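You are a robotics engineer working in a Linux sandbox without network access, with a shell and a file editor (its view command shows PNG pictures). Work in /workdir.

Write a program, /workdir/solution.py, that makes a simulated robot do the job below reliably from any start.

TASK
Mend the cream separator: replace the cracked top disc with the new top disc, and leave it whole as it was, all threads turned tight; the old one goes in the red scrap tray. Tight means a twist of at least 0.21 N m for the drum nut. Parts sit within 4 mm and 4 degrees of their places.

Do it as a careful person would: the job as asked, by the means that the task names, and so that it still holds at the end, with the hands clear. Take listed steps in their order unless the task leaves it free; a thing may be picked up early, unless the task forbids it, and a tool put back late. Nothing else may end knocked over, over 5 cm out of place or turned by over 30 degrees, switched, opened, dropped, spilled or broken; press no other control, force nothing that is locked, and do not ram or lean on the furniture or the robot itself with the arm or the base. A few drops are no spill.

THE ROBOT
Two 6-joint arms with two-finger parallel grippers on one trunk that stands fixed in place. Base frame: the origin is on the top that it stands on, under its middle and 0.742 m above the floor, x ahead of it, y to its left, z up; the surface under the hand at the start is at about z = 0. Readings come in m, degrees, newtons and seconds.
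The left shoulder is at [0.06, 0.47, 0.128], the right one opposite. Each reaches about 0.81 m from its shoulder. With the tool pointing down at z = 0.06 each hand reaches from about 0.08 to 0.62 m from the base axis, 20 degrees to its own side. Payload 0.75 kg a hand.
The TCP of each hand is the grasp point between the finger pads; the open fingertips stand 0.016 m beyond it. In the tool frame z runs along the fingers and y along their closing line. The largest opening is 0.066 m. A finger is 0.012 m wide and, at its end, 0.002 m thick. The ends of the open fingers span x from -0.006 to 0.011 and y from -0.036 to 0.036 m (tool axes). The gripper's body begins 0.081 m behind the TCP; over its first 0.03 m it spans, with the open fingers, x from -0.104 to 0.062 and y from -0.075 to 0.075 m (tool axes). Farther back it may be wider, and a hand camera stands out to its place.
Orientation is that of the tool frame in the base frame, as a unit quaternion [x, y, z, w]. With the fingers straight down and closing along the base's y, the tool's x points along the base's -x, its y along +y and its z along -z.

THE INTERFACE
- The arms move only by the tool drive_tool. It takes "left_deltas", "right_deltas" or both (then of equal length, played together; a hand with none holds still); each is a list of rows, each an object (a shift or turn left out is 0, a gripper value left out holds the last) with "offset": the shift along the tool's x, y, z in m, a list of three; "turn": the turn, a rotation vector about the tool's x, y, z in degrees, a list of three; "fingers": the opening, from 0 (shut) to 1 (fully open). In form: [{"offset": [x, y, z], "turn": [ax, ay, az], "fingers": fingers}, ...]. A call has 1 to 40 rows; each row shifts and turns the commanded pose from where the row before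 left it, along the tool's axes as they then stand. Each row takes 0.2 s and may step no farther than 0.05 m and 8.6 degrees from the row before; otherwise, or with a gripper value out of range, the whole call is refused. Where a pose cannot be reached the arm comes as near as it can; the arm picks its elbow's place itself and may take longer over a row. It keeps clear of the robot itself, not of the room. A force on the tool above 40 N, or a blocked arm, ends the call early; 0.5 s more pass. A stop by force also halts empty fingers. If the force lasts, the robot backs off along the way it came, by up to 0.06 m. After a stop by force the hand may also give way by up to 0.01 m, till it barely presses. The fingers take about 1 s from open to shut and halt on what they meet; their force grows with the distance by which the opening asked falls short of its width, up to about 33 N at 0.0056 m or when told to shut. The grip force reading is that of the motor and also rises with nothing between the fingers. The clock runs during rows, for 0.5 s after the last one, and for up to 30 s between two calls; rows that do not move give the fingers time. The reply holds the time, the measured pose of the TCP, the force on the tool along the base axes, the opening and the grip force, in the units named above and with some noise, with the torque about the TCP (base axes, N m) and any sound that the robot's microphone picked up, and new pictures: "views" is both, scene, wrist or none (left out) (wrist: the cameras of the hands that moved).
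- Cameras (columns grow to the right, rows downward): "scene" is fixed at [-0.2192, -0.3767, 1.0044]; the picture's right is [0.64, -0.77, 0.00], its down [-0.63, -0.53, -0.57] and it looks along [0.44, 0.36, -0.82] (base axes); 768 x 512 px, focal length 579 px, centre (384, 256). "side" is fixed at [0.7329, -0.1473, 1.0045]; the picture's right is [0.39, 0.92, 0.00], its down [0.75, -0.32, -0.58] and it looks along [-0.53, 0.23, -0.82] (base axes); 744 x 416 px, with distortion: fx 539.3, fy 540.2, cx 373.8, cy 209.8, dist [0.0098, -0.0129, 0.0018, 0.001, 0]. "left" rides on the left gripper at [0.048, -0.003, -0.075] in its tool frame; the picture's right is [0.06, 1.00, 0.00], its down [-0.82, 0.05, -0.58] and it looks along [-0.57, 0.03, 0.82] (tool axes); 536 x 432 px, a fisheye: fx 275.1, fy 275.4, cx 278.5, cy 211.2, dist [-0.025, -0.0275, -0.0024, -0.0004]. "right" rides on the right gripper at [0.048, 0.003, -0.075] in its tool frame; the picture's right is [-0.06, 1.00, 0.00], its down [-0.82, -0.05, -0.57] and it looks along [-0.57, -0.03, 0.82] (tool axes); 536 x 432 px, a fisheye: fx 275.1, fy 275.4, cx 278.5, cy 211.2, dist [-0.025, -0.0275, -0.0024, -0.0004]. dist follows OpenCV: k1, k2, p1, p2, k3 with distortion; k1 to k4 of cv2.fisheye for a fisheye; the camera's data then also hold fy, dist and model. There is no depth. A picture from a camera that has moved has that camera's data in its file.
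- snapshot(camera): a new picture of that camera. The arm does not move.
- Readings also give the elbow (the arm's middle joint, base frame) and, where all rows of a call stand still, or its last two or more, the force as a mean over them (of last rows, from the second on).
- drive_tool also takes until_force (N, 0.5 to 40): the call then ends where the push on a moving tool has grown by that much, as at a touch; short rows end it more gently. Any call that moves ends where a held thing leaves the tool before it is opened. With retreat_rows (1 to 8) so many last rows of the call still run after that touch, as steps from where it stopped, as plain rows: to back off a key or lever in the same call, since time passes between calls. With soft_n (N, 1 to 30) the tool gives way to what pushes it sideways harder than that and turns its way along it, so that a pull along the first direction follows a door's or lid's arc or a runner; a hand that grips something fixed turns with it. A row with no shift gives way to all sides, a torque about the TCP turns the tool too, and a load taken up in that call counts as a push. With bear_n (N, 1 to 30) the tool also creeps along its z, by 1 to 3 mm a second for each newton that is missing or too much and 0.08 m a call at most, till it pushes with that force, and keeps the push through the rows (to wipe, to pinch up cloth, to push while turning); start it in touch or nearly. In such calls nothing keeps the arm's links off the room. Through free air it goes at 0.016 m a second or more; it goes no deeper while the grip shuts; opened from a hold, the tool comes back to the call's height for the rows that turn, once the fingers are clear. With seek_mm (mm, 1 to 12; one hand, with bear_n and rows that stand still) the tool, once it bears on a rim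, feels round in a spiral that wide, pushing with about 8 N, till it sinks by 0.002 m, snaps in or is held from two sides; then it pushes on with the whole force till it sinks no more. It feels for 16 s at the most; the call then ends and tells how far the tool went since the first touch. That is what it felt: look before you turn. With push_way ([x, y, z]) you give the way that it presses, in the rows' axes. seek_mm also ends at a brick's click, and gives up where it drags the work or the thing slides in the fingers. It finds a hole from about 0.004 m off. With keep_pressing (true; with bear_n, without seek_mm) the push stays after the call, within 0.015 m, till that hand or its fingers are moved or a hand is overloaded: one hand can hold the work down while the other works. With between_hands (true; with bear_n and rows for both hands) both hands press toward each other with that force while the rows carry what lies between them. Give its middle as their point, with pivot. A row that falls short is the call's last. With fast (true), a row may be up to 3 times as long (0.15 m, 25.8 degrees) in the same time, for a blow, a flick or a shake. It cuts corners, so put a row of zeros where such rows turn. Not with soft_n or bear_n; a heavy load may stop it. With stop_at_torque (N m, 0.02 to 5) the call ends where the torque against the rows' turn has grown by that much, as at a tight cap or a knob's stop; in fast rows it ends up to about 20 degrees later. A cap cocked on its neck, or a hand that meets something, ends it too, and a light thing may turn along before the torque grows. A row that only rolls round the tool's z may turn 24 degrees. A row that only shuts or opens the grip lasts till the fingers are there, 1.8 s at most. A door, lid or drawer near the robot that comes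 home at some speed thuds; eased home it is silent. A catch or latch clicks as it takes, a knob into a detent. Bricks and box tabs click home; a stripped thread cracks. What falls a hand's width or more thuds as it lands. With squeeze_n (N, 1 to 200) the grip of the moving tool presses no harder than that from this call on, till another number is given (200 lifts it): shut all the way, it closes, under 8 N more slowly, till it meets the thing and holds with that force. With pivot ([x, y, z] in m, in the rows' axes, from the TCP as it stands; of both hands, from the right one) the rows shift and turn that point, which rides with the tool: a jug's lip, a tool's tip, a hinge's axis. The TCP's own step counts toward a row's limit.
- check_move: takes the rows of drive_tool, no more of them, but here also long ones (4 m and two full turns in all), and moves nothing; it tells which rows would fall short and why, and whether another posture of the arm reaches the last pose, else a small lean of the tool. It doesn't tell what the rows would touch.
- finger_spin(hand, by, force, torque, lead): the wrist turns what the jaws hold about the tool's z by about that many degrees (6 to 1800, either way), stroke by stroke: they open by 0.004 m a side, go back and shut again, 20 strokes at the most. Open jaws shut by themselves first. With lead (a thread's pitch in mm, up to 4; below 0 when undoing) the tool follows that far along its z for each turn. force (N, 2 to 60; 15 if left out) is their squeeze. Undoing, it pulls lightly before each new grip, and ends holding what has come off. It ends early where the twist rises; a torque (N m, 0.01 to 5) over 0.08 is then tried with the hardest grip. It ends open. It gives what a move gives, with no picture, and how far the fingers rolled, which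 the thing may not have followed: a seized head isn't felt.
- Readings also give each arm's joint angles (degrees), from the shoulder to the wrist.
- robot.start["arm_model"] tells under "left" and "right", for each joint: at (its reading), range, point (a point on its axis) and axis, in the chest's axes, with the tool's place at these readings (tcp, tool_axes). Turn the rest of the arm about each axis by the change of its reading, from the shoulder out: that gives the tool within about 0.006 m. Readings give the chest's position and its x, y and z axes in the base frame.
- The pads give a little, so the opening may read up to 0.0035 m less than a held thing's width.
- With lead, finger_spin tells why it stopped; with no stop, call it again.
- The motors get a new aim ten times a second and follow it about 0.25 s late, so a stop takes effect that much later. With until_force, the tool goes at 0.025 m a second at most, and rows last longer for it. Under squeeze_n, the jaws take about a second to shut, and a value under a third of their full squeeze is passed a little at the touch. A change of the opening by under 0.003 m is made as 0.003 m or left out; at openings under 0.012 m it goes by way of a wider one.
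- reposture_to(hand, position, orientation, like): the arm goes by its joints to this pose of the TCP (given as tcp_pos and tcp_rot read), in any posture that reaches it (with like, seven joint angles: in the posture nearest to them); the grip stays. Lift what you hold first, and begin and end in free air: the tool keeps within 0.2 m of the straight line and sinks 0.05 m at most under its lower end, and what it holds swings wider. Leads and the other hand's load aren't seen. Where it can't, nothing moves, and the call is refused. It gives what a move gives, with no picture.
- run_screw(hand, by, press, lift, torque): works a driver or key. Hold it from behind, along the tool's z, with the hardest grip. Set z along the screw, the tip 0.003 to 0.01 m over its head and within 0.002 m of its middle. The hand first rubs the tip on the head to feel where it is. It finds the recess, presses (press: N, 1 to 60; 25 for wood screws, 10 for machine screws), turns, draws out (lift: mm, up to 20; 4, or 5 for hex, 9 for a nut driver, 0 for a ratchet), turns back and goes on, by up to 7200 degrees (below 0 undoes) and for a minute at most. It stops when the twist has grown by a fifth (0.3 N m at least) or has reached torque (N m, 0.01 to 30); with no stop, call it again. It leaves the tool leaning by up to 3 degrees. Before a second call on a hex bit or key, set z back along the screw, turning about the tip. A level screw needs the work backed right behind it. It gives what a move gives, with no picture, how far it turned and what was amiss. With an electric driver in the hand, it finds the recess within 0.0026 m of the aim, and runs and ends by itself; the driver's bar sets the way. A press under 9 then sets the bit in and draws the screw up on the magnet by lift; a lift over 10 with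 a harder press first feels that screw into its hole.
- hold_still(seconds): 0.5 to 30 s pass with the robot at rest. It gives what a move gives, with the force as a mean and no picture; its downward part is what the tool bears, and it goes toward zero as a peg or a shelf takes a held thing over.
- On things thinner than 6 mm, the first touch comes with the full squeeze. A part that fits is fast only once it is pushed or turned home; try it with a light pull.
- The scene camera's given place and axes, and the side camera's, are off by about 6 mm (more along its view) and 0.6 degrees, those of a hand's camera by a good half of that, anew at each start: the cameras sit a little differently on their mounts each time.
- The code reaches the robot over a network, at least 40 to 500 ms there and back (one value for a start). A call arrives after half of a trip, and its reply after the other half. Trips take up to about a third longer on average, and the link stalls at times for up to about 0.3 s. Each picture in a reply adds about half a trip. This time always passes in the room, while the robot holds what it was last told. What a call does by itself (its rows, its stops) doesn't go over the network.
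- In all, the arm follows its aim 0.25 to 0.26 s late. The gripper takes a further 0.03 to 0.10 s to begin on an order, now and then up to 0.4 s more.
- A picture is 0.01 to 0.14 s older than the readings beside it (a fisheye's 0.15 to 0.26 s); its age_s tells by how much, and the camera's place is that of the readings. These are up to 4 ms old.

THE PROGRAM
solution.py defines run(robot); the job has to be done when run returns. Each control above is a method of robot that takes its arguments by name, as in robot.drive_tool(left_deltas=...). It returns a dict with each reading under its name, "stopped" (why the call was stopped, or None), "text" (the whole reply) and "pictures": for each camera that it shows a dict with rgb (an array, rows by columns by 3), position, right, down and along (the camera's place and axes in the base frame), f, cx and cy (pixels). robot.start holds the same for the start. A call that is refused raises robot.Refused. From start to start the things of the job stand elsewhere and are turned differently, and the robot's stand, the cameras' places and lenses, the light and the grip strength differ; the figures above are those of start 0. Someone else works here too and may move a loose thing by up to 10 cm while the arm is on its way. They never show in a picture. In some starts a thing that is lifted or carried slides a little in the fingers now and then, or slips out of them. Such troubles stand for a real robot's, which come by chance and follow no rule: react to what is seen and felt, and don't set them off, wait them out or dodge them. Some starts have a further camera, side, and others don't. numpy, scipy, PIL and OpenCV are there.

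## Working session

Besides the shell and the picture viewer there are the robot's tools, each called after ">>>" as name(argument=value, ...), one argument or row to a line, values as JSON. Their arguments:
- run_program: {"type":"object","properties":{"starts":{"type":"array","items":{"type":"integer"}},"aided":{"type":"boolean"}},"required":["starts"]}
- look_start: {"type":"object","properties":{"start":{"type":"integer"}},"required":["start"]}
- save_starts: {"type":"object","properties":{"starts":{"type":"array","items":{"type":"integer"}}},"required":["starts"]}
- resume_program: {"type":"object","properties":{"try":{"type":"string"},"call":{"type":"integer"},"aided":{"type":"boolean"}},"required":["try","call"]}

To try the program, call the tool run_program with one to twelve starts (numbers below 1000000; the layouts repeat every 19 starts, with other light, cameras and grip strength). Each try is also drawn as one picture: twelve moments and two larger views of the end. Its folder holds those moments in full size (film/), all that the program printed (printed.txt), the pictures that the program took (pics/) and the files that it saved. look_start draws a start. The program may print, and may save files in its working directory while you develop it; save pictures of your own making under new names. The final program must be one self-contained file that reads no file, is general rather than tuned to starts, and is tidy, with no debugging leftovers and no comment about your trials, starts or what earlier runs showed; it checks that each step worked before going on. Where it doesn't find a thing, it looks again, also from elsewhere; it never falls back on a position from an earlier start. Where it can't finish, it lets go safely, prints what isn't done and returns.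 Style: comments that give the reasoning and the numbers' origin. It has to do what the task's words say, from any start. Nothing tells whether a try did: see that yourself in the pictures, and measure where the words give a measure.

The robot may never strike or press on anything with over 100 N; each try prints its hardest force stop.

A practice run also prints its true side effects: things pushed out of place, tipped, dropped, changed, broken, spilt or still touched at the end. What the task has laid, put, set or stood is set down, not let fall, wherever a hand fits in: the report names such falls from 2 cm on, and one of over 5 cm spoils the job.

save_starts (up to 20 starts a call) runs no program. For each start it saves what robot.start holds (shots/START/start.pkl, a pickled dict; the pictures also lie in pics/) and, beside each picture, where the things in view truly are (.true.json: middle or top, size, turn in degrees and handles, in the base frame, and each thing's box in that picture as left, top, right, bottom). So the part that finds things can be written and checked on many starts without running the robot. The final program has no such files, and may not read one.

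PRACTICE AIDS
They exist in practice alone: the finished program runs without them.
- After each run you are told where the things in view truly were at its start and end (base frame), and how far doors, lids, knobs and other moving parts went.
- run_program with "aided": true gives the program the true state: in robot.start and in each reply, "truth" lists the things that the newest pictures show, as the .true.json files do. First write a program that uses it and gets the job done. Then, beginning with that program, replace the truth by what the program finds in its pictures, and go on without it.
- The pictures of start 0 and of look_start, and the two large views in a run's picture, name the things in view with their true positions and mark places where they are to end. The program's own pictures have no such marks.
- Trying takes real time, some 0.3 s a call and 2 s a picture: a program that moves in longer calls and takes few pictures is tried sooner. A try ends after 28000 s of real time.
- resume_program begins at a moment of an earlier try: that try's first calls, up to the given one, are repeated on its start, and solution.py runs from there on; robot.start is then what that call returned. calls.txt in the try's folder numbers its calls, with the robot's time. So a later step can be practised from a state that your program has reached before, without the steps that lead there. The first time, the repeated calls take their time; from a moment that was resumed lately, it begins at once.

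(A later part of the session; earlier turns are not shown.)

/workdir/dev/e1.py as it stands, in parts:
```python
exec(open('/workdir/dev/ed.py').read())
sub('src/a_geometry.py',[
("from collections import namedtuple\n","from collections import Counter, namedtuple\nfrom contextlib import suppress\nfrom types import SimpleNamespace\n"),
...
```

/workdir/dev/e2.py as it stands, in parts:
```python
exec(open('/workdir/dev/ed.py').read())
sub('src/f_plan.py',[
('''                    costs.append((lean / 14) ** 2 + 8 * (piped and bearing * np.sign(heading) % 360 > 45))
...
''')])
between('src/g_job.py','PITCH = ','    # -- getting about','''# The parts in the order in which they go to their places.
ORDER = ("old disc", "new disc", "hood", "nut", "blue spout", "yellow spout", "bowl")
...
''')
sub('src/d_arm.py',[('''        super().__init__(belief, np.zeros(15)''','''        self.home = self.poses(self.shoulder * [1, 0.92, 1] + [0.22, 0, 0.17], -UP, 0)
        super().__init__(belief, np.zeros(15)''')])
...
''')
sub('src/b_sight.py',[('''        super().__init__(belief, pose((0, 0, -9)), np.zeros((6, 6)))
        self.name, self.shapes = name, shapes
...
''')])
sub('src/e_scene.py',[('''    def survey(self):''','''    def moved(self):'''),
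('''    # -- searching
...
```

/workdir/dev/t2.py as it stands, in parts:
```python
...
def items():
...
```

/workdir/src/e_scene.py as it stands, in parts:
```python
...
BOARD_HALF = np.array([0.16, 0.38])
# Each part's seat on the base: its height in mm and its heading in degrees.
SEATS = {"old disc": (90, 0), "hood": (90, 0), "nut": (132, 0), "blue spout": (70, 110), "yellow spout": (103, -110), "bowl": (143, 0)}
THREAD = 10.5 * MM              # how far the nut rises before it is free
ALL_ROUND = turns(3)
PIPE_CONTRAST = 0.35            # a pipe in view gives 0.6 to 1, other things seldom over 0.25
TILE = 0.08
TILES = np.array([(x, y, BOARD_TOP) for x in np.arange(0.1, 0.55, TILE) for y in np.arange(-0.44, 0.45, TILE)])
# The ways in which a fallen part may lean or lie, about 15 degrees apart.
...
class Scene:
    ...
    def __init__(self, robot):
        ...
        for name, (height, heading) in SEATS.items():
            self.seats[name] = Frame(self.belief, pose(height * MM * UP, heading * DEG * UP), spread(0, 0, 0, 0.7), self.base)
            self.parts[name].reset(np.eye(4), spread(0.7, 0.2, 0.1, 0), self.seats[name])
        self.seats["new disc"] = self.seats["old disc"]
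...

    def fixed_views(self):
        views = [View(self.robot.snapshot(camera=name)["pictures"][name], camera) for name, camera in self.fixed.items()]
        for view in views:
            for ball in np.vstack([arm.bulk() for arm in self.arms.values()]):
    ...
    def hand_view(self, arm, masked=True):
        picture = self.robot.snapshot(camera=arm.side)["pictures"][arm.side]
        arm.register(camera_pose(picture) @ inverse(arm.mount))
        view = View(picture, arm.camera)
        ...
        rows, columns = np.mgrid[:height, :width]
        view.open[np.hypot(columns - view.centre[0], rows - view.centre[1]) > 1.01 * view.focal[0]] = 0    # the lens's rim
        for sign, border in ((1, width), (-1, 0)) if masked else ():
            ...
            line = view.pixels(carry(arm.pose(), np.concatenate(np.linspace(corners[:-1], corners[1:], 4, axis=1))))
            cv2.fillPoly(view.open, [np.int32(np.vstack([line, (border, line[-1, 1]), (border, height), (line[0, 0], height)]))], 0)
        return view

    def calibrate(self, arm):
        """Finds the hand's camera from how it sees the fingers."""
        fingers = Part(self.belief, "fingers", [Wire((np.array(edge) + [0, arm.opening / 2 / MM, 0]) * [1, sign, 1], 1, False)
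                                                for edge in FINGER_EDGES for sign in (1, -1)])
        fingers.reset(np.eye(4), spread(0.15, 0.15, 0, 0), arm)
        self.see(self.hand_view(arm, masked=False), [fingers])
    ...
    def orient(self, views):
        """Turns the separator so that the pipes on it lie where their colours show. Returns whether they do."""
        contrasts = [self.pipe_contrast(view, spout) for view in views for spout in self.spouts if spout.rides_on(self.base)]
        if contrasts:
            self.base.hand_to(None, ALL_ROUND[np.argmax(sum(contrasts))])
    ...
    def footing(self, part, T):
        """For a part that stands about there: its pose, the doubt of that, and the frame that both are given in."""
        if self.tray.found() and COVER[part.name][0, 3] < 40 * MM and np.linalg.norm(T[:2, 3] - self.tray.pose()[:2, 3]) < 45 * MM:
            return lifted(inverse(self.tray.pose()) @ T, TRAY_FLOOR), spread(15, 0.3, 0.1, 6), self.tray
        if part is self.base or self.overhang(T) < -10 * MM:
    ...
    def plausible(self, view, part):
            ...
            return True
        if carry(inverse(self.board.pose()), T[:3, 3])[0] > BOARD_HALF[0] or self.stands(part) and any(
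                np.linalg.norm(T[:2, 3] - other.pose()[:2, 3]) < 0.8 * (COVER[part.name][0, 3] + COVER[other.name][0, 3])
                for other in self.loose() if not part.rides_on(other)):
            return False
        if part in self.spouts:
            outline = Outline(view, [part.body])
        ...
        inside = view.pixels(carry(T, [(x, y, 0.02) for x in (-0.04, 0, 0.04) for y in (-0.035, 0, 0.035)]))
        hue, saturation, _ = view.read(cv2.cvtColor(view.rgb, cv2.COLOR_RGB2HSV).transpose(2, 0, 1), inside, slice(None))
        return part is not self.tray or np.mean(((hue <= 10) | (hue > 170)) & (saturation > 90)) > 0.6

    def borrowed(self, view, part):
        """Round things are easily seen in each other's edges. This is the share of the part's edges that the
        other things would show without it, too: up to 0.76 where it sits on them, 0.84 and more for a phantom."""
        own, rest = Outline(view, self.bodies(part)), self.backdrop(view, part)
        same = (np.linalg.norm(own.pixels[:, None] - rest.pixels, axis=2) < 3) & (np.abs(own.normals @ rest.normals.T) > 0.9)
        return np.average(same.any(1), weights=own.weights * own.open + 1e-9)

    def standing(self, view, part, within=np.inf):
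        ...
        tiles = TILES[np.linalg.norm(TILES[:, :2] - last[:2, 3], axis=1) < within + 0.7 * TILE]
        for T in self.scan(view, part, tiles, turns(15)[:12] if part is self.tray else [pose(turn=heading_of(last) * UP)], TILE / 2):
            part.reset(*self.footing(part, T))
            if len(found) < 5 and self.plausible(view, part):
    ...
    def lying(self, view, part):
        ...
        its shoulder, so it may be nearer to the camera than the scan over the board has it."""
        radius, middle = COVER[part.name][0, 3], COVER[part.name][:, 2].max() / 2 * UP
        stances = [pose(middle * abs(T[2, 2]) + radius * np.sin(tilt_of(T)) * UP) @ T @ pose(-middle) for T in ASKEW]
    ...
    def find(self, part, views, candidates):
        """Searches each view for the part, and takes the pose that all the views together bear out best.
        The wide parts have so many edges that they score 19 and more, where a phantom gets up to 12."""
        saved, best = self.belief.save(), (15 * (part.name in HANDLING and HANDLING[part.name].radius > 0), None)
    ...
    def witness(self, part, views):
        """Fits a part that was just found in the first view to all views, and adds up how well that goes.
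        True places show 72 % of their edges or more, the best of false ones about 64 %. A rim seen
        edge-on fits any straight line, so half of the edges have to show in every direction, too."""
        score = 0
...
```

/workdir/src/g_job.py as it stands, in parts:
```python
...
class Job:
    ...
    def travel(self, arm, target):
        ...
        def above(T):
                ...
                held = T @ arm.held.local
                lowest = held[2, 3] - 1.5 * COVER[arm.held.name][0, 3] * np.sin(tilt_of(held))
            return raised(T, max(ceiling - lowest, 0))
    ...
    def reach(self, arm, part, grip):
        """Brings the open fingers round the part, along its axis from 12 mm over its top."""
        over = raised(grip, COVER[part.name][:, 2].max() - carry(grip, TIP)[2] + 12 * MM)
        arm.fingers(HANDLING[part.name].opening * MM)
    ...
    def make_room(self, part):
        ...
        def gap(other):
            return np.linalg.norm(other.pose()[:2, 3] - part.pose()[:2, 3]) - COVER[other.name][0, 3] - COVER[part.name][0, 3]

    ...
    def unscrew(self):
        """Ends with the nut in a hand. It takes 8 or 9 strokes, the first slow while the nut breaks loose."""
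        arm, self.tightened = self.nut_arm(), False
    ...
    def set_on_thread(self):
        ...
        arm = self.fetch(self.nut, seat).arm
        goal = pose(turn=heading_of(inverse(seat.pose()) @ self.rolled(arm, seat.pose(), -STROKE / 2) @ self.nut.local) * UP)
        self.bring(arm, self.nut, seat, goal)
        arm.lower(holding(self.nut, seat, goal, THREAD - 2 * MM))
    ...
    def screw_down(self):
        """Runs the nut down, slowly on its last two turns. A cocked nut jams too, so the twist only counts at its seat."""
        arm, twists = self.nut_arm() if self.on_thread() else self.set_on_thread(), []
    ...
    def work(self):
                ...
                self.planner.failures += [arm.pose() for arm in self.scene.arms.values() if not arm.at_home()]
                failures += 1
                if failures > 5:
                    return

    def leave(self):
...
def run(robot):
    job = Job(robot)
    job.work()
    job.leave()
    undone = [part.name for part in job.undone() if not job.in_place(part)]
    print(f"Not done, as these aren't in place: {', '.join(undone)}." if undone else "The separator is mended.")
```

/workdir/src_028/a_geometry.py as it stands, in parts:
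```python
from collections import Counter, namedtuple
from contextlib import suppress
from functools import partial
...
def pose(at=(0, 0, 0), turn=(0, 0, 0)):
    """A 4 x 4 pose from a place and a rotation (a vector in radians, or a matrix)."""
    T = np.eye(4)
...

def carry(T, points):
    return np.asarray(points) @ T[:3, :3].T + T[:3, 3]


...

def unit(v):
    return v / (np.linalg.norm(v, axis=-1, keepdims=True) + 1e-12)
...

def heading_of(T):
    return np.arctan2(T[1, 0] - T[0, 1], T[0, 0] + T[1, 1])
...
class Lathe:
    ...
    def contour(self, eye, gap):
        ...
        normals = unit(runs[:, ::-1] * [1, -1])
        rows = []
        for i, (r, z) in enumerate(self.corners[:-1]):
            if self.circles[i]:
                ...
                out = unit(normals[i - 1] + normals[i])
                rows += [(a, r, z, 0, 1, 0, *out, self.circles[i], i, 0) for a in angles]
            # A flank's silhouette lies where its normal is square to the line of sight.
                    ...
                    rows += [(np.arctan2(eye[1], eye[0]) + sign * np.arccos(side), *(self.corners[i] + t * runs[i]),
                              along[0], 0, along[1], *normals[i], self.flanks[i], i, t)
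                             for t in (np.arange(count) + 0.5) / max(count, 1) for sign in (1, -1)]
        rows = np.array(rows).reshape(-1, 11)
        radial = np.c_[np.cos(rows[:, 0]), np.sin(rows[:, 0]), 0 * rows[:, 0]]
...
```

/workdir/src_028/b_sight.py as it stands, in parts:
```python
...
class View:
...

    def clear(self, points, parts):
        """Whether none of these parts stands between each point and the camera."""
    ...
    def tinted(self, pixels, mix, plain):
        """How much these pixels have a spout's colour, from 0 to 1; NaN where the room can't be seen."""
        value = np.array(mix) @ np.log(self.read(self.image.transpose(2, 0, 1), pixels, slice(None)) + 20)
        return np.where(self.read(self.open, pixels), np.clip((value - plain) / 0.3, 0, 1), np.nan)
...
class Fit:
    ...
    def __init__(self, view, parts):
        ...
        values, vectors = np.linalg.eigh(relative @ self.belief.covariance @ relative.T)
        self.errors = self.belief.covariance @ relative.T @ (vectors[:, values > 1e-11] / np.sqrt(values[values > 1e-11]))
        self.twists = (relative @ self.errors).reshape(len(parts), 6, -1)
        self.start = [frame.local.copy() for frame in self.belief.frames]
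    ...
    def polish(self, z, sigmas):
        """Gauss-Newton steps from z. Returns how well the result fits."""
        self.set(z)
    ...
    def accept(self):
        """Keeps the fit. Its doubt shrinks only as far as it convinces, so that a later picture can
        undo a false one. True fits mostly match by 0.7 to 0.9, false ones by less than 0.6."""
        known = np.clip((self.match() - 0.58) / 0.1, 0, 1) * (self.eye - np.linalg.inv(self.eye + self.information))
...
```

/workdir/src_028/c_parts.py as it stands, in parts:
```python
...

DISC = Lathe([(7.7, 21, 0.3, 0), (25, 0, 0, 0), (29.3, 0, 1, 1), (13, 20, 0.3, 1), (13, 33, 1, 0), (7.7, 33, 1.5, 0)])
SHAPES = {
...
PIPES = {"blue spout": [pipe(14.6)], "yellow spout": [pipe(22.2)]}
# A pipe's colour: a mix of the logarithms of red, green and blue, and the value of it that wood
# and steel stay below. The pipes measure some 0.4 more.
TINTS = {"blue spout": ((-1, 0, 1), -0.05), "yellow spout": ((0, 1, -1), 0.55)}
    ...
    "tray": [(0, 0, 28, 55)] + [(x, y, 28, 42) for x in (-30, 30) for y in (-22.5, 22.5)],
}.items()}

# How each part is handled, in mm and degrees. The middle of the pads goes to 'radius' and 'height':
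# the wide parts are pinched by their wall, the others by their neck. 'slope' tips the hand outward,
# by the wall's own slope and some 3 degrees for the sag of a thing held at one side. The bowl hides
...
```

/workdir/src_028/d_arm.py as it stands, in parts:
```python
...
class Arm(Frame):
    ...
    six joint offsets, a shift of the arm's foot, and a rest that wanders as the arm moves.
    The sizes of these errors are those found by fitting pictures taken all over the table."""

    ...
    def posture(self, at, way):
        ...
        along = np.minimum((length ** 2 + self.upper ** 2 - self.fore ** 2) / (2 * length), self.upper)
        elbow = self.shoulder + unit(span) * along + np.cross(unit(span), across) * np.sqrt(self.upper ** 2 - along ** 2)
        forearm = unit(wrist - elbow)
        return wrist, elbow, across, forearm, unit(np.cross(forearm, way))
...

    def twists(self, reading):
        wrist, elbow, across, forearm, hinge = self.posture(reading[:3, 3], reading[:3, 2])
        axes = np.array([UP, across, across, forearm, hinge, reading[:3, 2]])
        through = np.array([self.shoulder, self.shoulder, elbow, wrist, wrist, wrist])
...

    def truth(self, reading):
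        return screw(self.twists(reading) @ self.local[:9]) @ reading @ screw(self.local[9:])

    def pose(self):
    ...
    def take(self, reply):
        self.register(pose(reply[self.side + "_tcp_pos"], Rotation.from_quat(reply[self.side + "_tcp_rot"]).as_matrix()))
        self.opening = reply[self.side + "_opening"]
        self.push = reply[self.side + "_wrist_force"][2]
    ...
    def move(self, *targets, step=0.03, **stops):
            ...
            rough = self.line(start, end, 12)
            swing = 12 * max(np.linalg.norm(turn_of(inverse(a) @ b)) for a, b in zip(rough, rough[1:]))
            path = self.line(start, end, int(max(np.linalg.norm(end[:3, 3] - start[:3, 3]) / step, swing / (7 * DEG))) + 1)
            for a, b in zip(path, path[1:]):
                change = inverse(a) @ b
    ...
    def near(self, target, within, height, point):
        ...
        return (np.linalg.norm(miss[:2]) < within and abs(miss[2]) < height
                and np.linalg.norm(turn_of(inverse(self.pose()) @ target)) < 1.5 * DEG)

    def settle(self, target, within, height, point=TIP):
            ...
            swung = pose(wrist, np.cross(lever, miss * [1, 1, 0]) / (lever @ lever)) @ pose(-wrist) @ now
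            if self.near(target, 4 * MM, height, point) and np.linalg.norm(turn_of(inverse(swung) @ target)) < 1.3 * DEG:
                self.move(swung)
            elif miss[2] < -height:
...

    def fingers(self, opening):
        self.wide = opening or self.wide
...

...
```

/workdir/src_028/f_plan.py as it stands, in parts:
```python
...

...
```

```bash
cd /workdir; cat > /tmp/tidy.py <<'E'
exec(open('/workdir/dev/ed.py').read())
sub('a_geometry.py',[
('from collections import Counter, namedtuple\n','''"""Mends the cream separator.

Bowl, spouts, nut and hood are set aside on the board, the cracked disc goes into the tray, the
new one onto the spindle, and all goes back in reverse order, with the nut turned tight by feel.

The parts have a mm or two of play, while the readings and the cameras are off by several mm and
degrees. So every part has a model, whose edges are fitted to the pictures. One Kalman filter
holds the errors of parts, arms and cameras, and each close approach is steered by the hand's
camera, which sees the fingers, the held part and its seat together.

Lengths are in m and angles in radians, unless a comment says mm or degrees.
"""
from collections import Counter, namedtuple
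'''),
('''def heading_of(T):''','''def apart(A, B):
    """How far two poses lie from each other, seen from above."""
    return np.linalg.norm(A[..., :2, 3] - B[..., :2, 3], axis=-1)


def heading_of(T):'''),
('self.circles[i], i, 0) for a','self.circles[i]) for a'),
('self.flanks[i], i, t)','self.flanks[i])'),
('reshape(-1, 11)','reshape(-1, 9)'),
('''        rows = []
        for i, (r, z)''','''        rows = []       # bearing, radius, height; tangent (out, round, up); way off (out, up); weight
        for i, (r, z)'''),
('''    """A 4 x 4 pose from a place and a rotation (a vector in radians, or a matrix)."""''','''    """A 4 x 4 pose from a place and a rotation (a vector or a matrix)."""'''),
('''def carry(T, points):
''','''def carry(T, points):
    """Points given in the frame T, in the axes of T's parent."""
'''),
])
sub('b_sight.py',[
('''        self.errors = self.belief.covariance @ relative.T @ (vectors[:, values > 1e-11] / np.sqrt(values[values > 1e-11]))
''','''        free = values > 1e-11
        self.errors = self.belief.covariance @ relative.T @ (vectors[:, free] / np.sqrt(values[free]))
'''),
('''        """Gauss-Newton steps from z. Returns how well the result fits."""''','''        """Gauss-Newton steps from z, with edges taken to be good to 0.7 px. Returns how well the result
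        fits: each point scores what it matches beyond the 0.25 of chance, less the cost of straying."""'''),
('''        undo a false one. True fits mostly match by 0.7 to 0.9, false ones by less than 0.6."""''','''        undo a false one. Stray edges can match by up to 0.6, a part's own by 0.7 to 0.9."""'''),
])
between('c_parts.py','DISC = Lathe','PIPES =','''# The parts' sizes in mm, as measured in pictures of them. The base includes the disc stack and the spindle.
DISC = Lathe([(7.7, 21, 0.3, 0), (25, 0, 0, 0), (29.3, 0, 1, 1), (13, 20, 0.3, 1), (13, 33, 1, 0), (7.7, 33, 1.5, 0)])
SHAPES = {
    "board": [Wire(rounded(320, 760, 1, 12), 0.5)],
    "base": [Lathe([(0, 0, 0, 0), (72.5, 0, 0.5, 0), (74, 12, 0, 1), (65, 67, 0, 0), (63.5, 70, 0.5, 0),
                    (38, 70, 0.3, 0.6), (38, 88.5, 0.6, 0), (36, 90, 0.6, 0), (23.3, 90, 1, 1), (8.8, 106, 0.3, 0),
                    (6.7, 106, 0, 1), (6.7, 132, 0.5, 0), (5.8, 132, 0, 1), (5.8, 143, 0, 0), (5, 144, 1, 0),
                    (0, 144, 0, 0)])],
    "tray": [Wire(rounded(125, 110, 10, 28)), Wire(rounded(119, 104, 7, 4), 0.3), Wire(rounded(125, 110, 10, 0), 0.3)],
    "old disc": [DISC],
    "new disc": [DISC],
    "hood": [Lathe([(33, 0, 0, 0), (36, 0, 0.7, 0.5), (36, 8, 1, 0.5), (19, 27, 0.7, 0.5), (19, 42, 1, 0),
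                    (7.7, 42, 1, 0), (7.7, 38, 0.3, 0), (16, 38, 0, 0), (16, 26, 0, 0), (33, 7, 0, 0)])],
    "nut": [Lathe([(6, 0, 0, 0), (15, 0, 0.7, 0.7), (15, 12, 1, 0), (6, 12, 0.5, 0)])],
    "blue spout": [Lathe([(40, 0, 0.3, 0), (63, 0, 1, 1), (63, 40, 1, 0), (59, 40, 1, 0), (59, 4, 0.2, 0),
                          (43, 4, 0.2, 0), (43, 24, 0.7, 0), (40, 24, 0.7, 0)])],
    "yellow spout": [Lathe([(40, 7, 0.3, 0), (53, 7, 0, 0), (53, 0, 0, 0), (56, 0, 0.5, 0.5), (56, 7, 0, 0),
                            (63, 7, 1, 1), (63, 47, 1, 0), (59, 47, 1, 0), (59, 11, 0.2, 0), (43, 11, 0.2, 0),
                            (43, 31, 0.7, 0), (40, 31, 0.7, 0)])],
    "bowl": [Lathe([(0, 7, 0, 0), (53, 7, 0, 0), (53, 0, 0, 0), (56, 0, 0.5, 0.5), (56, 7, 0, 0), (63, 7, 0.7, 1),
                    (72, 33, 0, 1), (76.4, 75, 1, 0), (71.8, 75, 0.7, 0), (68, 33, 0, 0), (60, 10.6, 1, 0),
                    (3.5, 10.6, 1.5, 0), (0, 10.6, 0, 0)])],
}
''')
sub('c_parts.py',[
('''# A pipe's colour: a mix of the logarithms of red, green and blue, and the value of it that wood
# and steel stay below. The pipes measure some 0.4 more.''','''# A spout's colour: a mix of the logarithms of red, green and blue, which doesn't change with the
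# brightness, and the value of it that wood and steel stay below. The spouts have some 0.4 more.'''),
('''}.items()}
''','''}.items()}
RADIUS = {name: cylinders[0, 3] for name, cylinders in COVER.items()}
HEIGHT = {name: cylinders[:, 2].max() for name, cylinders in COVER.items()}
'''),
])
sub('d_arm.py',[
('''    The sizes of these errors are those found by fitting pictures taken all over the table."""''','''    Together they make up the few mm and the 2 to 6 degrees by which the readings are off."""'''),
('''        elbow = self.shoulder + unit(span) * along + np.cross(unit(span), across) * np.sqrt(self.upper ** 2 - along ** 2)
''','''        aside = np.sqrt(self.upper ** 2 - along ** 2)
        elbow = self.shoulder + unit(span) * along + np.cross(unit(span), across) * aside
'''),
('''        self.register(pose(reply[self.side + "_tcp_pos"], Rotation.from_quat(reply[self.side + "_tcp_rot"]).as_matrix()))
''','''        """Takes this arm's readings from a reply."""
        turn = Rotation.from_quat(reply[self.side + "_tcp_rot"]).as_matrix()
        self.register(pose(reply[self.side + "_tcp_pos"], turn))
'''),
('''            path = self.line(start, end, int(max(np.linalg.norm(end[:3, 3] - start[:3, 3]) / step, swing / (7 * DEG))) + 1)
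''','''            length = np.linalg.norm(end[:3, 3] - start[:3, 3])
            path = self.line(start, end, int(max(length / step, swing / (7 * DEG))) + 1)    # a row may turn 8.6 degrees
'''),
('''            if self.near(target, 4 * MM, height, point) and np.linalg.norm(turn_of(inverse(swung) @ target)) < 1.3 * DEG:
''','''            if self.near(target, 4 * MM, height, point) and angle_between(swung, target) < 1.3 * DEG:
'''),
('''            swing = 12 * max(np.linalg.norm(turn_of(inverse(a) @ b)) for a, b in zip(rough, rough[1:]))''','''            swing = 12 * max(map(angle_between, rough, rough[1:]))'''),
('''                and np.linalg.norm(turn_of(inverse(self.pose()) @ target)) < 1.5 * DEG)''','''                and angle_between(self.pose(), target) < 1.5 * DEG)'''),
('''    def twists(self, reading):
''','''    def twists(self, reading):
        """How the tool moves with each of the lasting errors."""
'''),
('''    def truth(self, reading):
''','''    def truth(self, reading):
        """Where the tool is believed to be at that reading."""
'''),
('''    def fingers(self, opening):
''','''    def fingers(self, opening):
        """Opens the fingers that wide, or shuts them with the full grip for 0."""
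'''),
])
sub('a_geometry.py',[('''def unit(v):''','''def angle_between(A, B):
    return np.linalg.norm(turn_of(inverse(A) @ B))


def unit(v):''')])
sub('e_scene.py',[
('''# Each part's seat on the base: its height in mm and its heading in degrees.
SEATS = {"old disc": (90, 0), "hood": (90, 0), "nut": (132, 0), "blue spout": (70, 110), "yellow spout": (103, -110), "bowl": (143, 0)}
''','''# Each part's seat on the whole separator: its height in mm and its heading in degrees.
SEATS = {"old disc": (90, 0), "hood": (90, 0), "nut": (132, 0),
         "blue spout": (70, 110), "yellow spout": (103, -110), "bowl": (143, 0)}
'''),
('''TILE = 0.08
TILES =''','''# The table is searched in tiles, so small that a part looks alike all over each.
TILE = 0.08
TILES ='''),
('''            self.seats[name] = Frame(self.belief, pose(height * MM * UP, heading * DEG * UP), spread(0, 0, 0, 0.7), self.base)
''','''            seat = pose(height * MM * UP, heading * DEG * UP)
            self.seats[name] = Frame(self.belief, seat, spread(0, 0, 0, 0.7), self.base)
'''),
('''        views = [View(self.robot.snapshot(camera=name)["pictures"][name], camera) for name, camera in self.fixed.items()]
''','''        """New pictures from the fixed cameras, with the arms blanked out."""
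        views = [View(self.picture(name), camera) for name, camera in self.fixed.items()]
'''),
('''    def fixed_views(self):
''','''    def picture(self, camera):
        return self.robot.snapshot(camera=camera)["pictures"][camera]

    def fixed_views(self):
'''),
('''        picture = self.robot.snapshot(camera=arm.side)["pictures"][arm.side]
''','''        """A new picture from a hand's camera, with the lens's dark rim and the fingers blanked out."""
        picture = self.picture(arm.side)
'''),
('''1.01 * view.focal[0]] = 0    # the lens's rim''','''1.01 * view.focal[0]] = 0'''),
('''            cv2.fillPoly(view.open, [np.int32(np.vstack([line, (border, line[-1, 1]), (border, height), (line[0, 0], height)]))], 0)
''','''            shadow = np.vstack([line, (border, line[-1, 1]), (border, height), (line[0, 0], height)])
            cv2.fillPoly(view.open, [np.int32(shadow)], 0)
'''),
('''        fingers = Part(self.belief, "fingers", [Wire((np.array(edge) + [0, arm.opening / 2 / MM, 0]) * [1, sign, 1], 1, False)
                                                for edge in FINGER_EDGES for sign in (1, -1)])
''','''        edges = [Wire((np.array(edge) + [0, arm.opening / 2 / MM, 0]) * [1, sign, 1], closed=False)
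                 for edge in FINGER_EDGES for sign in (1, -1)]
        fingers = Part(self.belief, "fingers", edges)
'''),
('''        contrasts = [self.pipe_contrast(view, spout) for view in views for spout in self.spouts if spout.rides_on(self.base)]
''','''        spouts = [spout for spout in self.spouts if spout.rides_on(self.base)]
        contrasts = [self.pipe_contrast(view, spout) for view in views for spout in spouts]
'''),
('''        if self.tray.found() and COVER[part.name][0, 3] < 40 * MM and np.linalg.norm(T[:2, 3] - self.tray.pose()[:2, 3]) < 45 * MM:
''','''        if self.tray.found() and RADIUS[part.name] < 40 * MM and apart(T, self.tray.pose()) < 45 * MM:
'''),
('''        if carry(inverse(self.board.pose()), T[:3, 3])[0] > BOARD_HALF[0] or self.stands(part) and any(
                np.linalg.norm(T[:2, 3] - other.pose()[:2, 3]) < 0.8 * (COVER[part.name][0, 3] + COVER[other.name][0, 3])
                for other in self.loose() if not part.rides_on(other)):
            return False
''','''        if carry(inverse(self.board.pose()), T[:3, 3])[0] > BOARD_HALF[0]:
            return False
        if self.stands(part) and any(apart(T, other.pose()) < 0.8 * (RADIUS[part.name] + RADIUS[other.name])
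                                     for other in self.loose() if not part.rides_on(other)):
            return False
'''),
('''        hue, saturation, _ = view.read(cv2.cvtColor(view.rgb, cv2.COLOR_RGB2HSV).transpose(2, 0, 1), inside, slice(None))
''','''        hue, saturation, _ = view.colours(cv2.cvtColor(view.rgb, cv2.COLOR_RGB2HSV), inside)
'''),
('''        same = (np.linalg.norm(own.pixels[:, None] - rest.pixels, axis=2) < 3) & (np.abs(own.normals @ rest.normals.T) > 0.9)
''','''        close = np.linalg.norm(own.pixels[:, None] - rest.pixels, axis=2) < 3
        same = close & (np.abs(own.normals @ rest.normals.T) > 0.9)
'''),
('''        """Round things are easily seen in each other's edges. This is the share of the part's edges that the
        other things would show without it, too: up to 0.76 where it sits on them, 0.84 and more for a phantom."""''',
'''        """Round things are easily seen in each other's edges. This is the share of the part's edges that the other
        things would show without it, too: up to three quarters where it sits on them, nearly all for a phantom."""'''),
('''        for T in self.scan(view, part, tiles, turns(15)[:12] if part is self.tray else [pose(turn=heading_of(last) * UP)], TILE / 2):
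''','''        stances = turns(15)[:12] if part is self.tray else [pose(turn=heading_of(last) * UP)]
        for T in self.scan(view, part, tiles, stances, TILE / 2):
'''),
('''        radius, middle = COVER[part.name][0, 3], COVER[part.name][:, 2].max() / 2 * UP''','''        radius, middle = RADIUS[part.name], HEIGHT[part.name] / 2 * UP'''),
('''        The wide parts have so many edges that they score 19 and more, where a phantom gets up to 12."""''','''        The wide parts have so many edges that they score about 20 or more; a phantom gets little over half of that."""'''),
('''        True places show 72 % of their edges or more, the best of false ones about 64 %. A rim seen
        edge-on fits any straight line, so half of the edges have to show in every direction, too."""''','''        Over a whole table, chance matches nearly two thirds of an outline, so it takes more than that. A rim
        seen edge-on fits any straight line, so half of the edges have to show in every direction, too."""'''),
])
sub('b_sight.py',[
('''    def clear(self, points, parts):''','''    def colours(self, image, pixels):
        return self.read(image.transpose(2, 0, 1), pixels, slice(None))

    def clear(self, points, parts):'''),
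('np.log(self.read(self.image.transpose(2, 0, 1), pixels, slice(None)) + 20)','np.log(self.colours(self.image, pixels) + 20)'),
])
sub('f_plan.py',[
('''                for lean in range(-49, 50, 7):
''','''                from_pipe = piped * min(bearing * np.sign(heading) % 360 - 30, 45)
                for lean in range(-49, 50, 7):
'''),
('''** 2 + piped * min(bearing * np.sign(heading) % 360 - 30, 45) / 5)''','''** 2 + from_pipe / 5)'''),
('''        cost += crowding(2.0 - sum((np.linalg.norm((tools - T)[..., :2, 3], axis=-1) < 0.04)
                                   & (np.linalg.norm((tools - T)[..., :3, :3], axis=(-1, -2)) < 0.5) for T in self.failures), 2)
''','''        failed = sum((apart(tools, T) < 0.04) & (np.linalg.norm((tools - T)[..., :3, :3], axis=(-1, -2)) < 0.5)
                     for T in self.failures)
        cost += crowding(2.0 - failed, 2)
'''),
('radius = COVER[part.name][0, 3]','radius = RADIUS[part.name]'),
('''        costs = crowding(self.gap(board @ spots, COVER[part.name], self.obstacles(part), any_height=True) - 12 * MM, 30 * MM)
        costs -= np.abs(spots[:, 1, 3]) * 5 * (radius > 0.05)
''','''        room = self.gap(board @ spots, COVER[part.name], self.obstacles(part), any_height=True)
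        costs = crowding(room - 12 * MM, 30 * MM) - np.abs(spots[:, 1, 3]) * 5 * (radius > 0.05)
'''),
('''"""What a hand has to keep clear of at that frame. On the separator and in the tray the grips fit as they are."""''','''"""What a hand has to keep clear of at that frame. On the separator and in the tray every grip has room."""'''),
('''                total = self.effort(arm, part, places, grips[some], self.around(part, onto)) + costs[some] + goal_costs[:, None]
''','''                total = self.effort(arm, part, places, grips[some], self.around(part, onto))
                total += costs[some] + goal_costs[:, None]
'''),
])
sub('g_job.py',[
('1.5 * COVER[arm.held.name][0, 3] *','1.5 * RADIUS[arm.held.name] *'),
('COVER[part.name][:, 2].max() - carry','HEIGHT[part.name] - carry'),
('''np.linalg.norm(other.pose()[:2, 3] - part.pose()[:2, 3]) - COVER[other.name][0, 3] - COVER[part.name][0, 3]''','''apart(other.pose(), part.pose()) - RADIUS[other.name] - RADIUS[part.name]'''),
('''        goal = pose(turn=heading_of(inverse(seat.pose()) @ self.rolled(arm, seat.pose(), -STROKE / 2) @ self.nut.local) * UP)
''','''        wound_back = self.rolled(arm, seat.pose(), -STROKE / 2)
        goal = pose(turn=heading_of(inverse(seat.pose()) @ wound_back @ self.nut.local) * UP)
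'''),
('''"""Runs the nut down, slowly on its last two turns. A cocked nut jams too, so the twist only counts at its seat."""''','''"""Runs the nut down, slowly on its last two turns. A cocked nut jams too, so only a twist at its seat counts."""'''),
('''It takes 8 or 9 strokes, the first slow while the nut breaks loose.''','''Its six turns take 8 or 9 strokes, the first slow while it breaks loose.'''),
('''                failures += 1
                if failures > 5:
                    return
''','''                failures += 1
                if failures > 5:
                    raise Mishap("the same step has failed six times in a row") from mishap
'''),
('''    job.work()
    job.leave()
''','''    try:
        job.work()
    except Mishap as mishap:
        print(f"Giving up, since {mishap}.")
    job.leave()
'''),
])
E
python /tmp/tidy.py && awk 'length>120{print FILENAME":"FNR":"length": "$0}' src/*.py; grep -n "COVER" src/*.py | cut -c1-160
```

```text
src/g_job.py:332:121:         """Runs the nut down, slowly on its last two turns. A cocked nut jams too, so only a twist at its seat counts."""
src/c_parts.py:47:COVER = {name: np.array(cylinders) * MM for name, cylinders in {
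src/c_parts.py:58:RADIUS = {name: cylinders[0, 3] for name, cylinders in COVER.items()}
src/c_parts.py:59:HEIGHT = {name: cylinders[:, 2].max() for name, cylinders in COVER.items()}
src/f_plan.py:22:        return np.vstack([FIXTURES] + [np.c_[carry(part.pose(), COVER[part.name][:, :3]), COVER[part.name][:, 3]]
src/f_plan.py:78:        room = self.gap(board @ spots, COVER[part.name], self.obstacles(part), any_height=True)
```

```bash
cd /workdir; diff -rq src src_028; head -16 src/a_geometry.py; grep -n "Giving up\|six times\|Runs the nut" src/g_job.py; sed -n '/def work/,/def leave/p' src/g_job.py
```

```text
Files src/a_geometry.py and src_028/a_geometry.py differ
Files src/b_sight.py and src_028/b_sight.py differ
Files src/c_parts.py and src_028/c_parts.py differ
Files src/d_arm.py and src_028/d_arm.py differ
Files src/e_scene.py and src_028/e_scene.py differ
Files src/f_plan.py and src_028/f_plan.py differ
Files src/g_job.py and src_028/g_job.py differ
"""Mends the cream separator.

Bowl, spouts, nut and hood are set aside on the board, the cracked disc goes into the tray, the
new one onto the spindle, and all goes back in reverse order, with the nut turned tight by feel.

The parts have a mm or two of play, while the readings and the cameras are off by several mm and
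degrees. So every part has a model, whose edges are fitted to the pictures. One Kalman filter
holds the errors of parts, arms and cameras, and each close approach is steered by the hand's
camera, which sees the fingers, the held part and its seat together.

Lengths are in m and angles in radians, unless a comment says mm or degrees.
"""
from collections import Counter, namedtuple
from contextlib import suppress
from functools import partial
from types import SimpleNamespace
332:        """Runs the nut down, slowly on its last two turns. A cocked nut jams too, so only a twist at its seat counts."""
451:                    raise Mishap("the same step has failed six times in a row") from mishap
475:        print(f"Giving up, since {mishap}.")
    def work(self):
        """The job takes twelve steps. Each is chosen from how things stand, which also mends what went wrong."""
        for arm in self.scene.arms.values():
            self.scene.calibrate(arm)
            arm.fingers(20 * MM)
            self.scene.calibrate(arm)
            arm.move(arm.home)
        failures = 0
        for _ in range(45):
            try:
                self.take_stock()
                if not self.undone():
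                    return
                self.advance(*self.undone())
                failures = 0
            except Mishap as mishap:
                print(f"Looking again, since {mishap}.")
                self.planner.failures += [arm.pose() for arm in self.scene.arms.values() if not arm.at_home()]
                failures += 1
                if failures > 5:
                    raise Mishap("the same step has failed six times in a row") from mishap

    def leave(self):
```

```bash
cd /workdir; export OMP_NUM_THREADS=1 OPENBLAS_NUM_THREADS=1; python - <<'E'
exec(open('/workdir/dev/ed.py').read())
sub('g_job.py',[('''"""Runs the nut down, slowly on its last two turns. A cocked nut jams too, so only a twist at its seat counts."""''','''"""Runs the nut down, slowly on its last two turns. A cocked nut jams too, so the twist only
        counts at its seat."""'''),
('raise Mishap("the same step has failed six times in a row") from mishap','raise Mishap("six attempts in a row have failed") from mishap')])
E
./build.sh final; head -30 dev/t8.py; (timeout 250 python dev/t8.py 0 3 | tail -8 | cut -c1-220) & (timeout 250 python dev/t9b.py 1 | tail -16 | cut -c1-200); wait
```

```text
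1747 final.py
exec(open('/workdir/dev/lib.py').read())
for i in map(int,sys.argv[1:]):
    r=Fake(abs(i))
    if i<0: r.start['pictures'].pop('side')
    s=Scene(r); t=time.time(); out=[]
    for n in ('base','tray','new disc'):
        p=s.parts[n]; vs=s.fixed_views(); ok=s.find(p,vs,s.standing)
        w=''
        if ok:
            sv=s.belief.save()
            for v in vs:
                f=Fit(v,s.bodies(p)).search(); w+=' %.2f/w%.2f'%(f.match(),getattr(f,'weakest',0)); s.belief.restore(sv)
        if n=='base': s.see_board(); s.moved()
        out.append('%s %s %s%s'%(n[:4],int(ok),((p.pose()[:3,3]-r.true[n][:3,3])/MM).round(0) if ok else '',w))
    print(i,'%.0fs'%(time.time()-t),' | '.join(out),flush=True)
1 5s bowl l -1.3 L17 r19>-27 | yell r -0.8 L3 r46>16 b33 | blue l -0.7 L3 r-47>-52 b-33 | nut r 5.7 L0 r2>-14 | hood l 1.4 L14 r-3>15 | old  r 1.1 L14 r20>26 | new  r 1.0 L14 r3>3 | hood l 1.4 L14 r15
0 26s base 1 [ 0. -2.  0.] 0.84/w0.81 0.85/w0.82 | tray 1 [-1. -9. -0.] 0.74/w0.71 0.77/w0.69 | new  1 [ 1. -8.  2.] 0.77/w0.73 0.96/w0.94
3 28s base 1 [ 3. -3. -0.] 0.87/w0.86 0.84/w0.81 | tray 1 [ 2. -4. -0.] 0.86/w0.83 0.66/w0.63 | new  1 [ 3. -4. -0.] 0.85/w0.82 0.79/w0.77
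```

>>> run_program(
  starts=[500001,500002,500003,500004,500005,500006,500007,500008,500009,500010,500011,500012],
)

```text
start 500001: the program ran to its end; ended at 1004 s after 628 calls; force stops 0; side effects: none; picture: runs/029_start500001/film.png
truly, at the start (base frame, m): new top disc middle [0.204, -0.11, 0.029], turned 123.0 degrees; skim milk spout middle [0.346, 0.069, 0.102], turned 110.0 degrees; cream spout middle [0.346, 0.021, 0.139], turned -110.0 degrees; milk bowl middle [0.355, 0.045, 0.193], turned -90.0 degrees; scrap top [0.27, -0.25, 0.016], turned -90.0 degrees; red scrap tray middle [0.27, -0.25, 0.026], turned -90.0 degrees; separator leaflet middle [0.625, 0.265, 0.133], turned -90.0 degrees
truly, at the end (base frame, m): skim milk spout middle [0.346, 0.07, 0.102], turned 110.0 degrees; cream spout middle [0.346, 0.021, 0.139], turned -109.0 degrees; milk bowl middle [0.355, 0.045, 0.193], turned -90.0 degrees; cracked top disc middle [0.271, -0.249, 0.033], turned -122.0 degrees; scrap top [0.27, -0.25, 0.016], turned -90.0 degrees; red scrap tray middle [0.27, -0.25, 0.026], turned -90.0 degrees; separator leaflet middle [0.625, 0.265, 0.133], turned -90.0 degrees
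The separator is mended.

start 500002: the program ran to its end; ended at 1106 s after 714 calls; force stops 0; side effects: none; picture: runs/029_start500002/film.png
truly, at the start (base frame, m): new top disc middle [0.253, -0.141, 0.029], turned 93.0 degrees; skim milk spout middle [0.346, 0.069, 0.102], turned 110.0 degrees; cream spout middle [0.346, 0.021, 0.139], turned -110.0 degrees; milk bowl middle [0.355, 0.045, 0.193], turned -90.0 degrees; scrap top [0.27, -0.25, 0.016], turned -90.0 degrees; red scrap tray middle [0.27, -0.25, 0.026], turned -90.0 degrees
truly, at the end (base frame, m): skim milk spout middle [0.345, 0.07, 0.102], turned 110.0 degrees; cream spout middle [0.346, 0.021, 0.139], turned -109.0 degrees; milk bowl middle [0.354, 0.046, 0.193], turned -88.0 degrees; cracked top disc middle [0.274, -0.253, 0.033], turned -122.0 degrees; scrap top [0.27, -0.25, 0.016], turned -90.0 degrees; red scrap tray middle [0.27, -0.25, 0.026], turned -90.0 degrees; separator leaflet middle [0.627, 0.26, 0.133], turned -90.0 degrees
The separator is mended.

start 500003: the program ran to its end; ended at 1188 s after 643 calls; force stops 0; side effects: none; picture: runs/029_start500003/film.png
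truly, at the start (base frame, m): new top disc middle [0.329, -0.228, 0.029], turned -88.0 degrees; skim milk spout middle [0.346, -0.031, 0.102], turned 110.0 degrees; cream spout middle [0.346, -0.079, 0.139], turned -110.0 degrees; milk bowl middle [0.355, -0.055, 0.193], turned -90.0 degrees; scrap top [0.27, -0.35, 0.016], turned -90.0 degrees; red scrap tray middle [0.27, -0.35, 0.026], turned -90.0 degrees; separator base middle [0.355, -0.055, 0.084], turned -90.0 degrees; separator board middle [0.355, -0.055, 0.006], turned -90.0 degrees
truly, at the end (base frame, m): skim milk spout middle [0.347, -0.032, 0.102], turned 110.0 degrees; cream spout middle [0.345, -0.081, 0.139], turned -111.0 degrees; milk bowl middle [0.355, -0.057, 0.193], turned -89.0 degrees; cracked top disc middle [0.271, -0.35, 0.033], turned -121.0 degrees; scrap top [0.27, -0.35, 0.016], turned -90.0 degrees; red scrap tray middle [0.27, -0.35, 0.026], turned -90.0 degrees
Looking again, since the hood has slipped out of the fingers.
Looking again, since the blue spout has slipped out of the fingers.
The separator is mended.

start 500004: the program ran to its end; ended at 958 s after 605 calls; force stops 0; side effects: none; picture: runs/029_start500004/film.png
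truly, at the start (base frame, m): new top disc middle [0.127, -0.125, 0.024], turned 156.0 degrees; skim milk spout middle [0.296, 0.02, 0.102], turned 110.0 degrees; cream spout middle [0.296, -0.029, 0.139], turned -110.0 degrees; milk bowl middle [0.305, -0.005, 0.193], turned -90.0 degrees; scrap top [0.22, -0.3, 0.016], turned -90.0 degrees; red scrap tray middle [0.22, -0.3, 0.026], turned -90.0 degrees; separator base middle [0.305, -0.005, 0.084], turned -90.0 degrees; separator leaflet middle [0.575, 0.215, 0.133], turned -90.0 degrees; separator board middle [0.305, -0.005, 0.006], turned -90.0 degrees
truly, at the end (base frame, m): skim milk spout middle [0.296, 0.02, 0.102], turned 111.0 degrees; cream spout middle [0.295, -0.029, 0.139], turned -110.0 degrees; milk bowl middle [0.303, -0.005, 0.193], turned -91.0 degrees; cracked top disc middle [0.22, -0.3, 0.033], turned -105.0 degrees; scrap top [0.22, -0.3, 0.016], turned -90.0 degrees; red scrap tray middle [0.22, -0.3, 0.026], turned -90.0 degrees; separator leaflet middle [0.575, 0.215, 0.133], turned -90.0 degrees
The separator is mended.

start 500005: the program ran to its end; ended at 1096 s after 635 calls; force stops 0; side effects: none; picture: runs/029_start500005/film.png
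truly, at the start (base frame, m): new top disc middle [0.236, -0.162, 0.029], turned 148.0 degrees; skim milk spout middle [0.296, 0.02, 0.102], turned 110.0 degrees; cream spout middle [0.296, -0.029, 0.139], turned -110.0 degrees; milk bowl middle [0.305, -0.005, 0.193], turned -90.0 degrees; scrap top [0.22, -0.3, 0.016], turned -90.0 degrees; separator base middle [0.305, -0.005, 0.084], turned -90.0 degrees; red scrap tray middle [0.22, -0.3, 0.026], turned -90.0 degrees; separator board middle [0.305, -0.005, 0.006], turned -90.0 degrees
truly, at the end (base frame, m): skim milk spout middle [0.296, 0.02, 0.102], turned 110.0 degrees; cream spout middle [0.296, -0.03, 0.139], turned -110.0 degrees; milk bowl middle [0.306, -0.006, 0.193], turned -89.0 degrees; cracked top disc middle [0.22, -0.3, 0.033], turned -105.0 degrees; scrap top [0.22, -0.3, 0.016], turned -90.0 degrees; red scrap tray middle [0.22, -0.3, 0.026], turned -90.0 degrees; separator leaflet middle [0.582, 0.184, 0.133], turned -91.0 degrees
The blue spout is held up 28 mm above its place.
The separator is mended.

start 500006: the program ran to its end; ended at 1067 s after 663 calls; force stops 0; side effects: none; picture: runs/029_start500006/film.png
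truly, at the start (base frame, m): new top disc middle [0.176, -0.202, 0.024], turned -79.0 degrees; skim milk spout middle [0.346, -0.031, 0.102], turned 110.0 degrees; cream spout middle [0.346, -0.079, 0.139], turned -110.0 degrees; milk bowl middle [0.355, -0.055, 0.193], turned -90.0 degrees; scrap top [0.27, -0.35, 0.016], turned -90.0 degrees; red scrap tray middle [0.27, -0.35, 0.026], turned -90.0 degrees; separator base middle [0.355, -0.055, 0.084], turned -90.0 degrees
truly, at the end (base frame, m): drum hood middle [0.354, -0.056, 0.123], turned -96.0 degrees; skim milk spout middle [0.346, -0.032, 0.102], turned 111.0 degrees; cream spout middle [0.345, -0.08, 0.139], turned -110.0 degrees; milk bowl middle [0.356, -0.055, 0.193], turned -91.0 degrees; drum nut middle [0.355, -0.056, 0.15], turned -144.0 degrees; cracked top disc middle [0.272, -0.351, 0.033], turned -125.0 degrees; scrap top [0.27, -0.35, 0.016], turned -90.0 degrees; red scrap tray middle [0.27, -0.35, 0.026], turned -90.0 degrees
The new disc is held up 30 mm above its place.
The new disc is held up 30 mm above its place.
The new disc is held up 20 mm above its place.
The new disc is held up 19 mm above its place.
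The new disc is held up 21 mm above its place.
The separator is mended.

start 500007: the program ran to its end; ended at 1000 s after 630 calls; force stops 0; side effects: none; picture: runs/029_start500007/film.png
truly, at the start (base frame, m): new top disc middle [0.216, -0.004, 0.029], turned 62.0 degrees; skim milk spout middle [0.346, 0.069, 0.102], turned 110.0 degrees; cream spout middle [0.346, 0.021, 0.139], turned -110.0 degrees; milk bowl middle [0.355, 0.045, 0.193], turned -90.0 degrees; scrap top [0.3, -0.183, 0.016], turned -107.0 degrees; red scrap tray middle [0.3, -0.183, 0.026], turned -107.0 degrees; separator leaflet middle [0.625, 0.265, 0.133], turned -90.0 degrees
truly, at the end (base frame, m): skim milk spout middle [0.347, 0.07, 0.102], turned 109.0 degrees; cream spout middle [0.347, 0.02, 0.139], turned -109.0 degrees; milk bowl middle [0.355, 0.044, 0.193], turned -90.0 degrees; cracked top disc middle [0.3, -0.182, 0.033], turned -124.0 degrees; scrap top [0.3, -0.183, 0.016], turned -107.0 degrees; red scrap tray middle [0.3, -0.183, 0.026], turned -107.0 degrees; separator leaflet middle [0.625, 0.265, 0.133], turned -90.0 degrees
Looking again, since the nut doesn't show where it was.
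The separator is mended.

start 500008: the program ran to its end; ended at 1267 s after 623 calls; force stops 0; side effects: none; picture: runs/029_start500008/film.png
truly, at the start (base frame, m): new top disc middle [0.19, -0.142, 0.029], turned 27.0 degrees; skim milk spout middle [0.296, 0.019, 0.102], turned 110.0 degrees; cream spout middle [0.296, -0.029, 0.139], turned -110.0 degrees; milk bowl middle [0.305, -0.005, 0.193], turned -90.0 degrees; scrap top [0.22, -0.3, 0.016], turned -90.0 degrees; red scrap tray middle [0.22, -0.3, 0.026], turned -90.0 degrees; separator base middle [0.305, -0.005, 0.084], turned -90.0 degrees; separator board middle [0.305, -0.005, 0.006], turned -90.0 degrees; separator leaflet middle [0.585, 0.236, 0.133], turned -91.0 degrees
truly, at the end (base frame, m): skim milk spout middle [0.296, 0.02, 0.102], turned 110.0 degrees; cream spout middle [0.295, -0.029, 0.139], turned -110.0 degrees; milk bowl middle [0.305, -0.005, 0.193], turned -89.0 degrees; cracked top disc middle [0.222, -0.299, 0.033], turned -131.0 degrees; scrap top [0.22, -0.3, 0.016], turned -90.0 degrees; red scrap tray middle [0.22, -0.3, 0.026], turned -90.0 degrees; separator leaflet middle [0.585, 0.236, 0.133], turned -91.0 degrees
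Looking again, since the hood has slipped out of the fingers.
The separator is mended.

start 500009: the program ran to its end; ended at 1004 s after 591 calls; force stops 0; side effects: none; picture: runs/029_start500009/film.png
truly, at the start (base frame, m): new top disc middle [0.202, -0.218, 0.029], turned -153.0 degrees; skim milk spout middle [0.346, -0.03, 0.102], turned 110.0 degrees; cream spout middle [0.346, -0.079, 0.139], turned -110.0 degrees; milk bowl middle [0.355, -0.055, 0.193], turned -90.0 degrees; scrap top [0.27, -0.35, 0.016], turned -90.0 degrees; red scrap tray middle [0.27, -0.35, 0.026], turned -90.0 degrees; separator base middle [0.355, -0.055, 0.084], turned -90.0 degrees
truly, at the end (base frame, m): skim milk spout middle [0.346, -0.031, 0.102], turned 110.0 degrees; cream spout middle [0.345, -0.081, 0.139], turned -111.0 degrees; milk bowl middle [0.355, -0.056, 0.193], turned -90.0 degrees; cracked top disc middle [0.272, -0.349, 0.033], turned -125.0 degrees; scrap top [0.27, -0.35, 0.016], turned -90.0 degrees; red scrap tray middle [0.27, -0.35, 0.026], turned -90.0 degrees
The separator is mended.

start 500010: the program ran to its end; ended at 979 s after 609 calls; force stops 0; side effects: none; picture: runs/029_start500010/film.png
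truly, at the start (base frame, m): new top disc middle [0.214, -0.145, 0.029], turned 161.0 degrees; skim milk spout middle [0.346, -0.03, 0.102], turned 110.0 degrees; cream spout middle [0.346, -0.079, 0.139], turned -110.0 degrees; milk bowl middle [0.355, -0.055, 0.193], turned -90.0 degrees; scrap top [0.27, -0.35, 0.016], turned -90.0 degrees; red scrap tray middle [0.27, -0.35, 0.026], turned -90.0 degrees; separator base middle [0.355, -0.055, 0.084], turned -90.0 degrees
truly, at the end (base frame, m): skim milk spout middle [0.347, -0.031, 0.102], turned 109.0 degrees; cream spout middle [0.346, -0.081, 0.139], turned -110.0 degrees; milk bowl middle [0.357, -0.057, 0.193], turned -88.0 degrees; cracked top disc middle [0.272, -0.349, 0.033], turned -125.0 degrees; scrap top [0.27, -0.35, 0.016], turned -90.0 degrees; red scrap tray middle [0.27, -0.35, 0.026], turned -90.0 degrees
Looking again, since the blue spout doesn't show where it was.
Looking again, since the blue spout points another way.
The separator is mended.

start 500011: the program ran to its end; ended at 996 s after 652 calls; force stops 1, the hardest at 40 N; side effects: none; picture: runs/029_start500011/film.png
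truly, at the start (base frame, m): new top disc middle [0.229, 0.048, 0.029], turned 121.0 degrees; skim milk spout middle [0.346, 0.069, 0.102], turned 110.0 degrees; cream spout middle [0.346, 0.021, 0.139], turned -110.0 degrees; milk bowl middle [0.355, 0.045, 0.193], turned -90.0 degrees; scrap top [0.27, -0.25, 0.016], turned -90.0 degrees; red scrap tray middle [0.27, -0.25, 0.026], turned -90.0 degrees; separator leaflet middle [0.627, 0.283, 0.133], turned -89.0 degrees
truly, at the end (base frame, m): skim milk spout middle [0.347, 0.069, 0.102], turned 111.0 degrees; cream spout middle [0.347, 0.02, 0.139], turned -110.0 degrees; milk bowl middle [0.356, 0.044, 0.193], turned -91.0 degrees; cracked top disc middle [0.278, -0.249, 0.033], turned -124.0 degrees; scrap top [0.27, -0.25, 0.016], turned -90.0 degrees; red scrap tray middle [0.27, -0.25, 0.026], turned -90.0 degrees; separator leaflet middle [0.627, 0.283, 0.133], turned -89.0 degrees
The separator is mended.

start 500012: the program ran to its end; ended at 772 s after 462 calls; force stops 0; side effects: none; picture: runs/029_start500012/film.png
truly, at the start (base frame, m): new top disc middle [0.177, -0.13, 0.024], turned 25.0 degrees; skim milk spout middle [0.346, 0.069, 0.102], turned 110.0 degrees; cream spout middle [0.346, 0.021, 0.139], turned -110.0 degrees; milk bowl middle [0.355, 0.045, 0.193], turned -90.0 degrees; scrap top [0.27, -0.25, 0.016], turned -90.0 degrees; red scrap tray middle [0.27, -0.25, 0.026], turned -90.0 degrees
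truly, at the end (base frame, m): drum hood middle [0.354, 0.045, 0.123], turned -90.0 degrees; skim milk spout middle [0.25, 0.281, 0.032], turned 120.0 degrees; cream spout middle [0.418, -0.268, 0.036], turned -119.0 degrees; milk bowl middle [0.417, 0.347, 0.05], turned -30.0 degrees; drum nut middle [0.401, 0.202, 0.026], turned 131.0 degrees; cracked top disc middle [0.271, -0.248, 0.033], turned -127.0 degrees; scrap top [0.27, -0.25, 0.016], turned -90.0 degrees; red scrap tray middle [0.27, -0.25, 0.026], turned -90.0 degrees
Looking again, since the nut has slipped out of the fingers.
Looking again, since the nut doesn't show where it was.
Looking again, since the nut doesn't show where it was.
Looking again, since the nut doesn't show where it was.
Looking again, since the nut doesn't show where it was.
Looking again, since the nut doesn't show where it was.
Giving up, since six attempts in a row have failed.
Not done, as these aren't in place: nut, blue spout, yellow spout, bowl.
```

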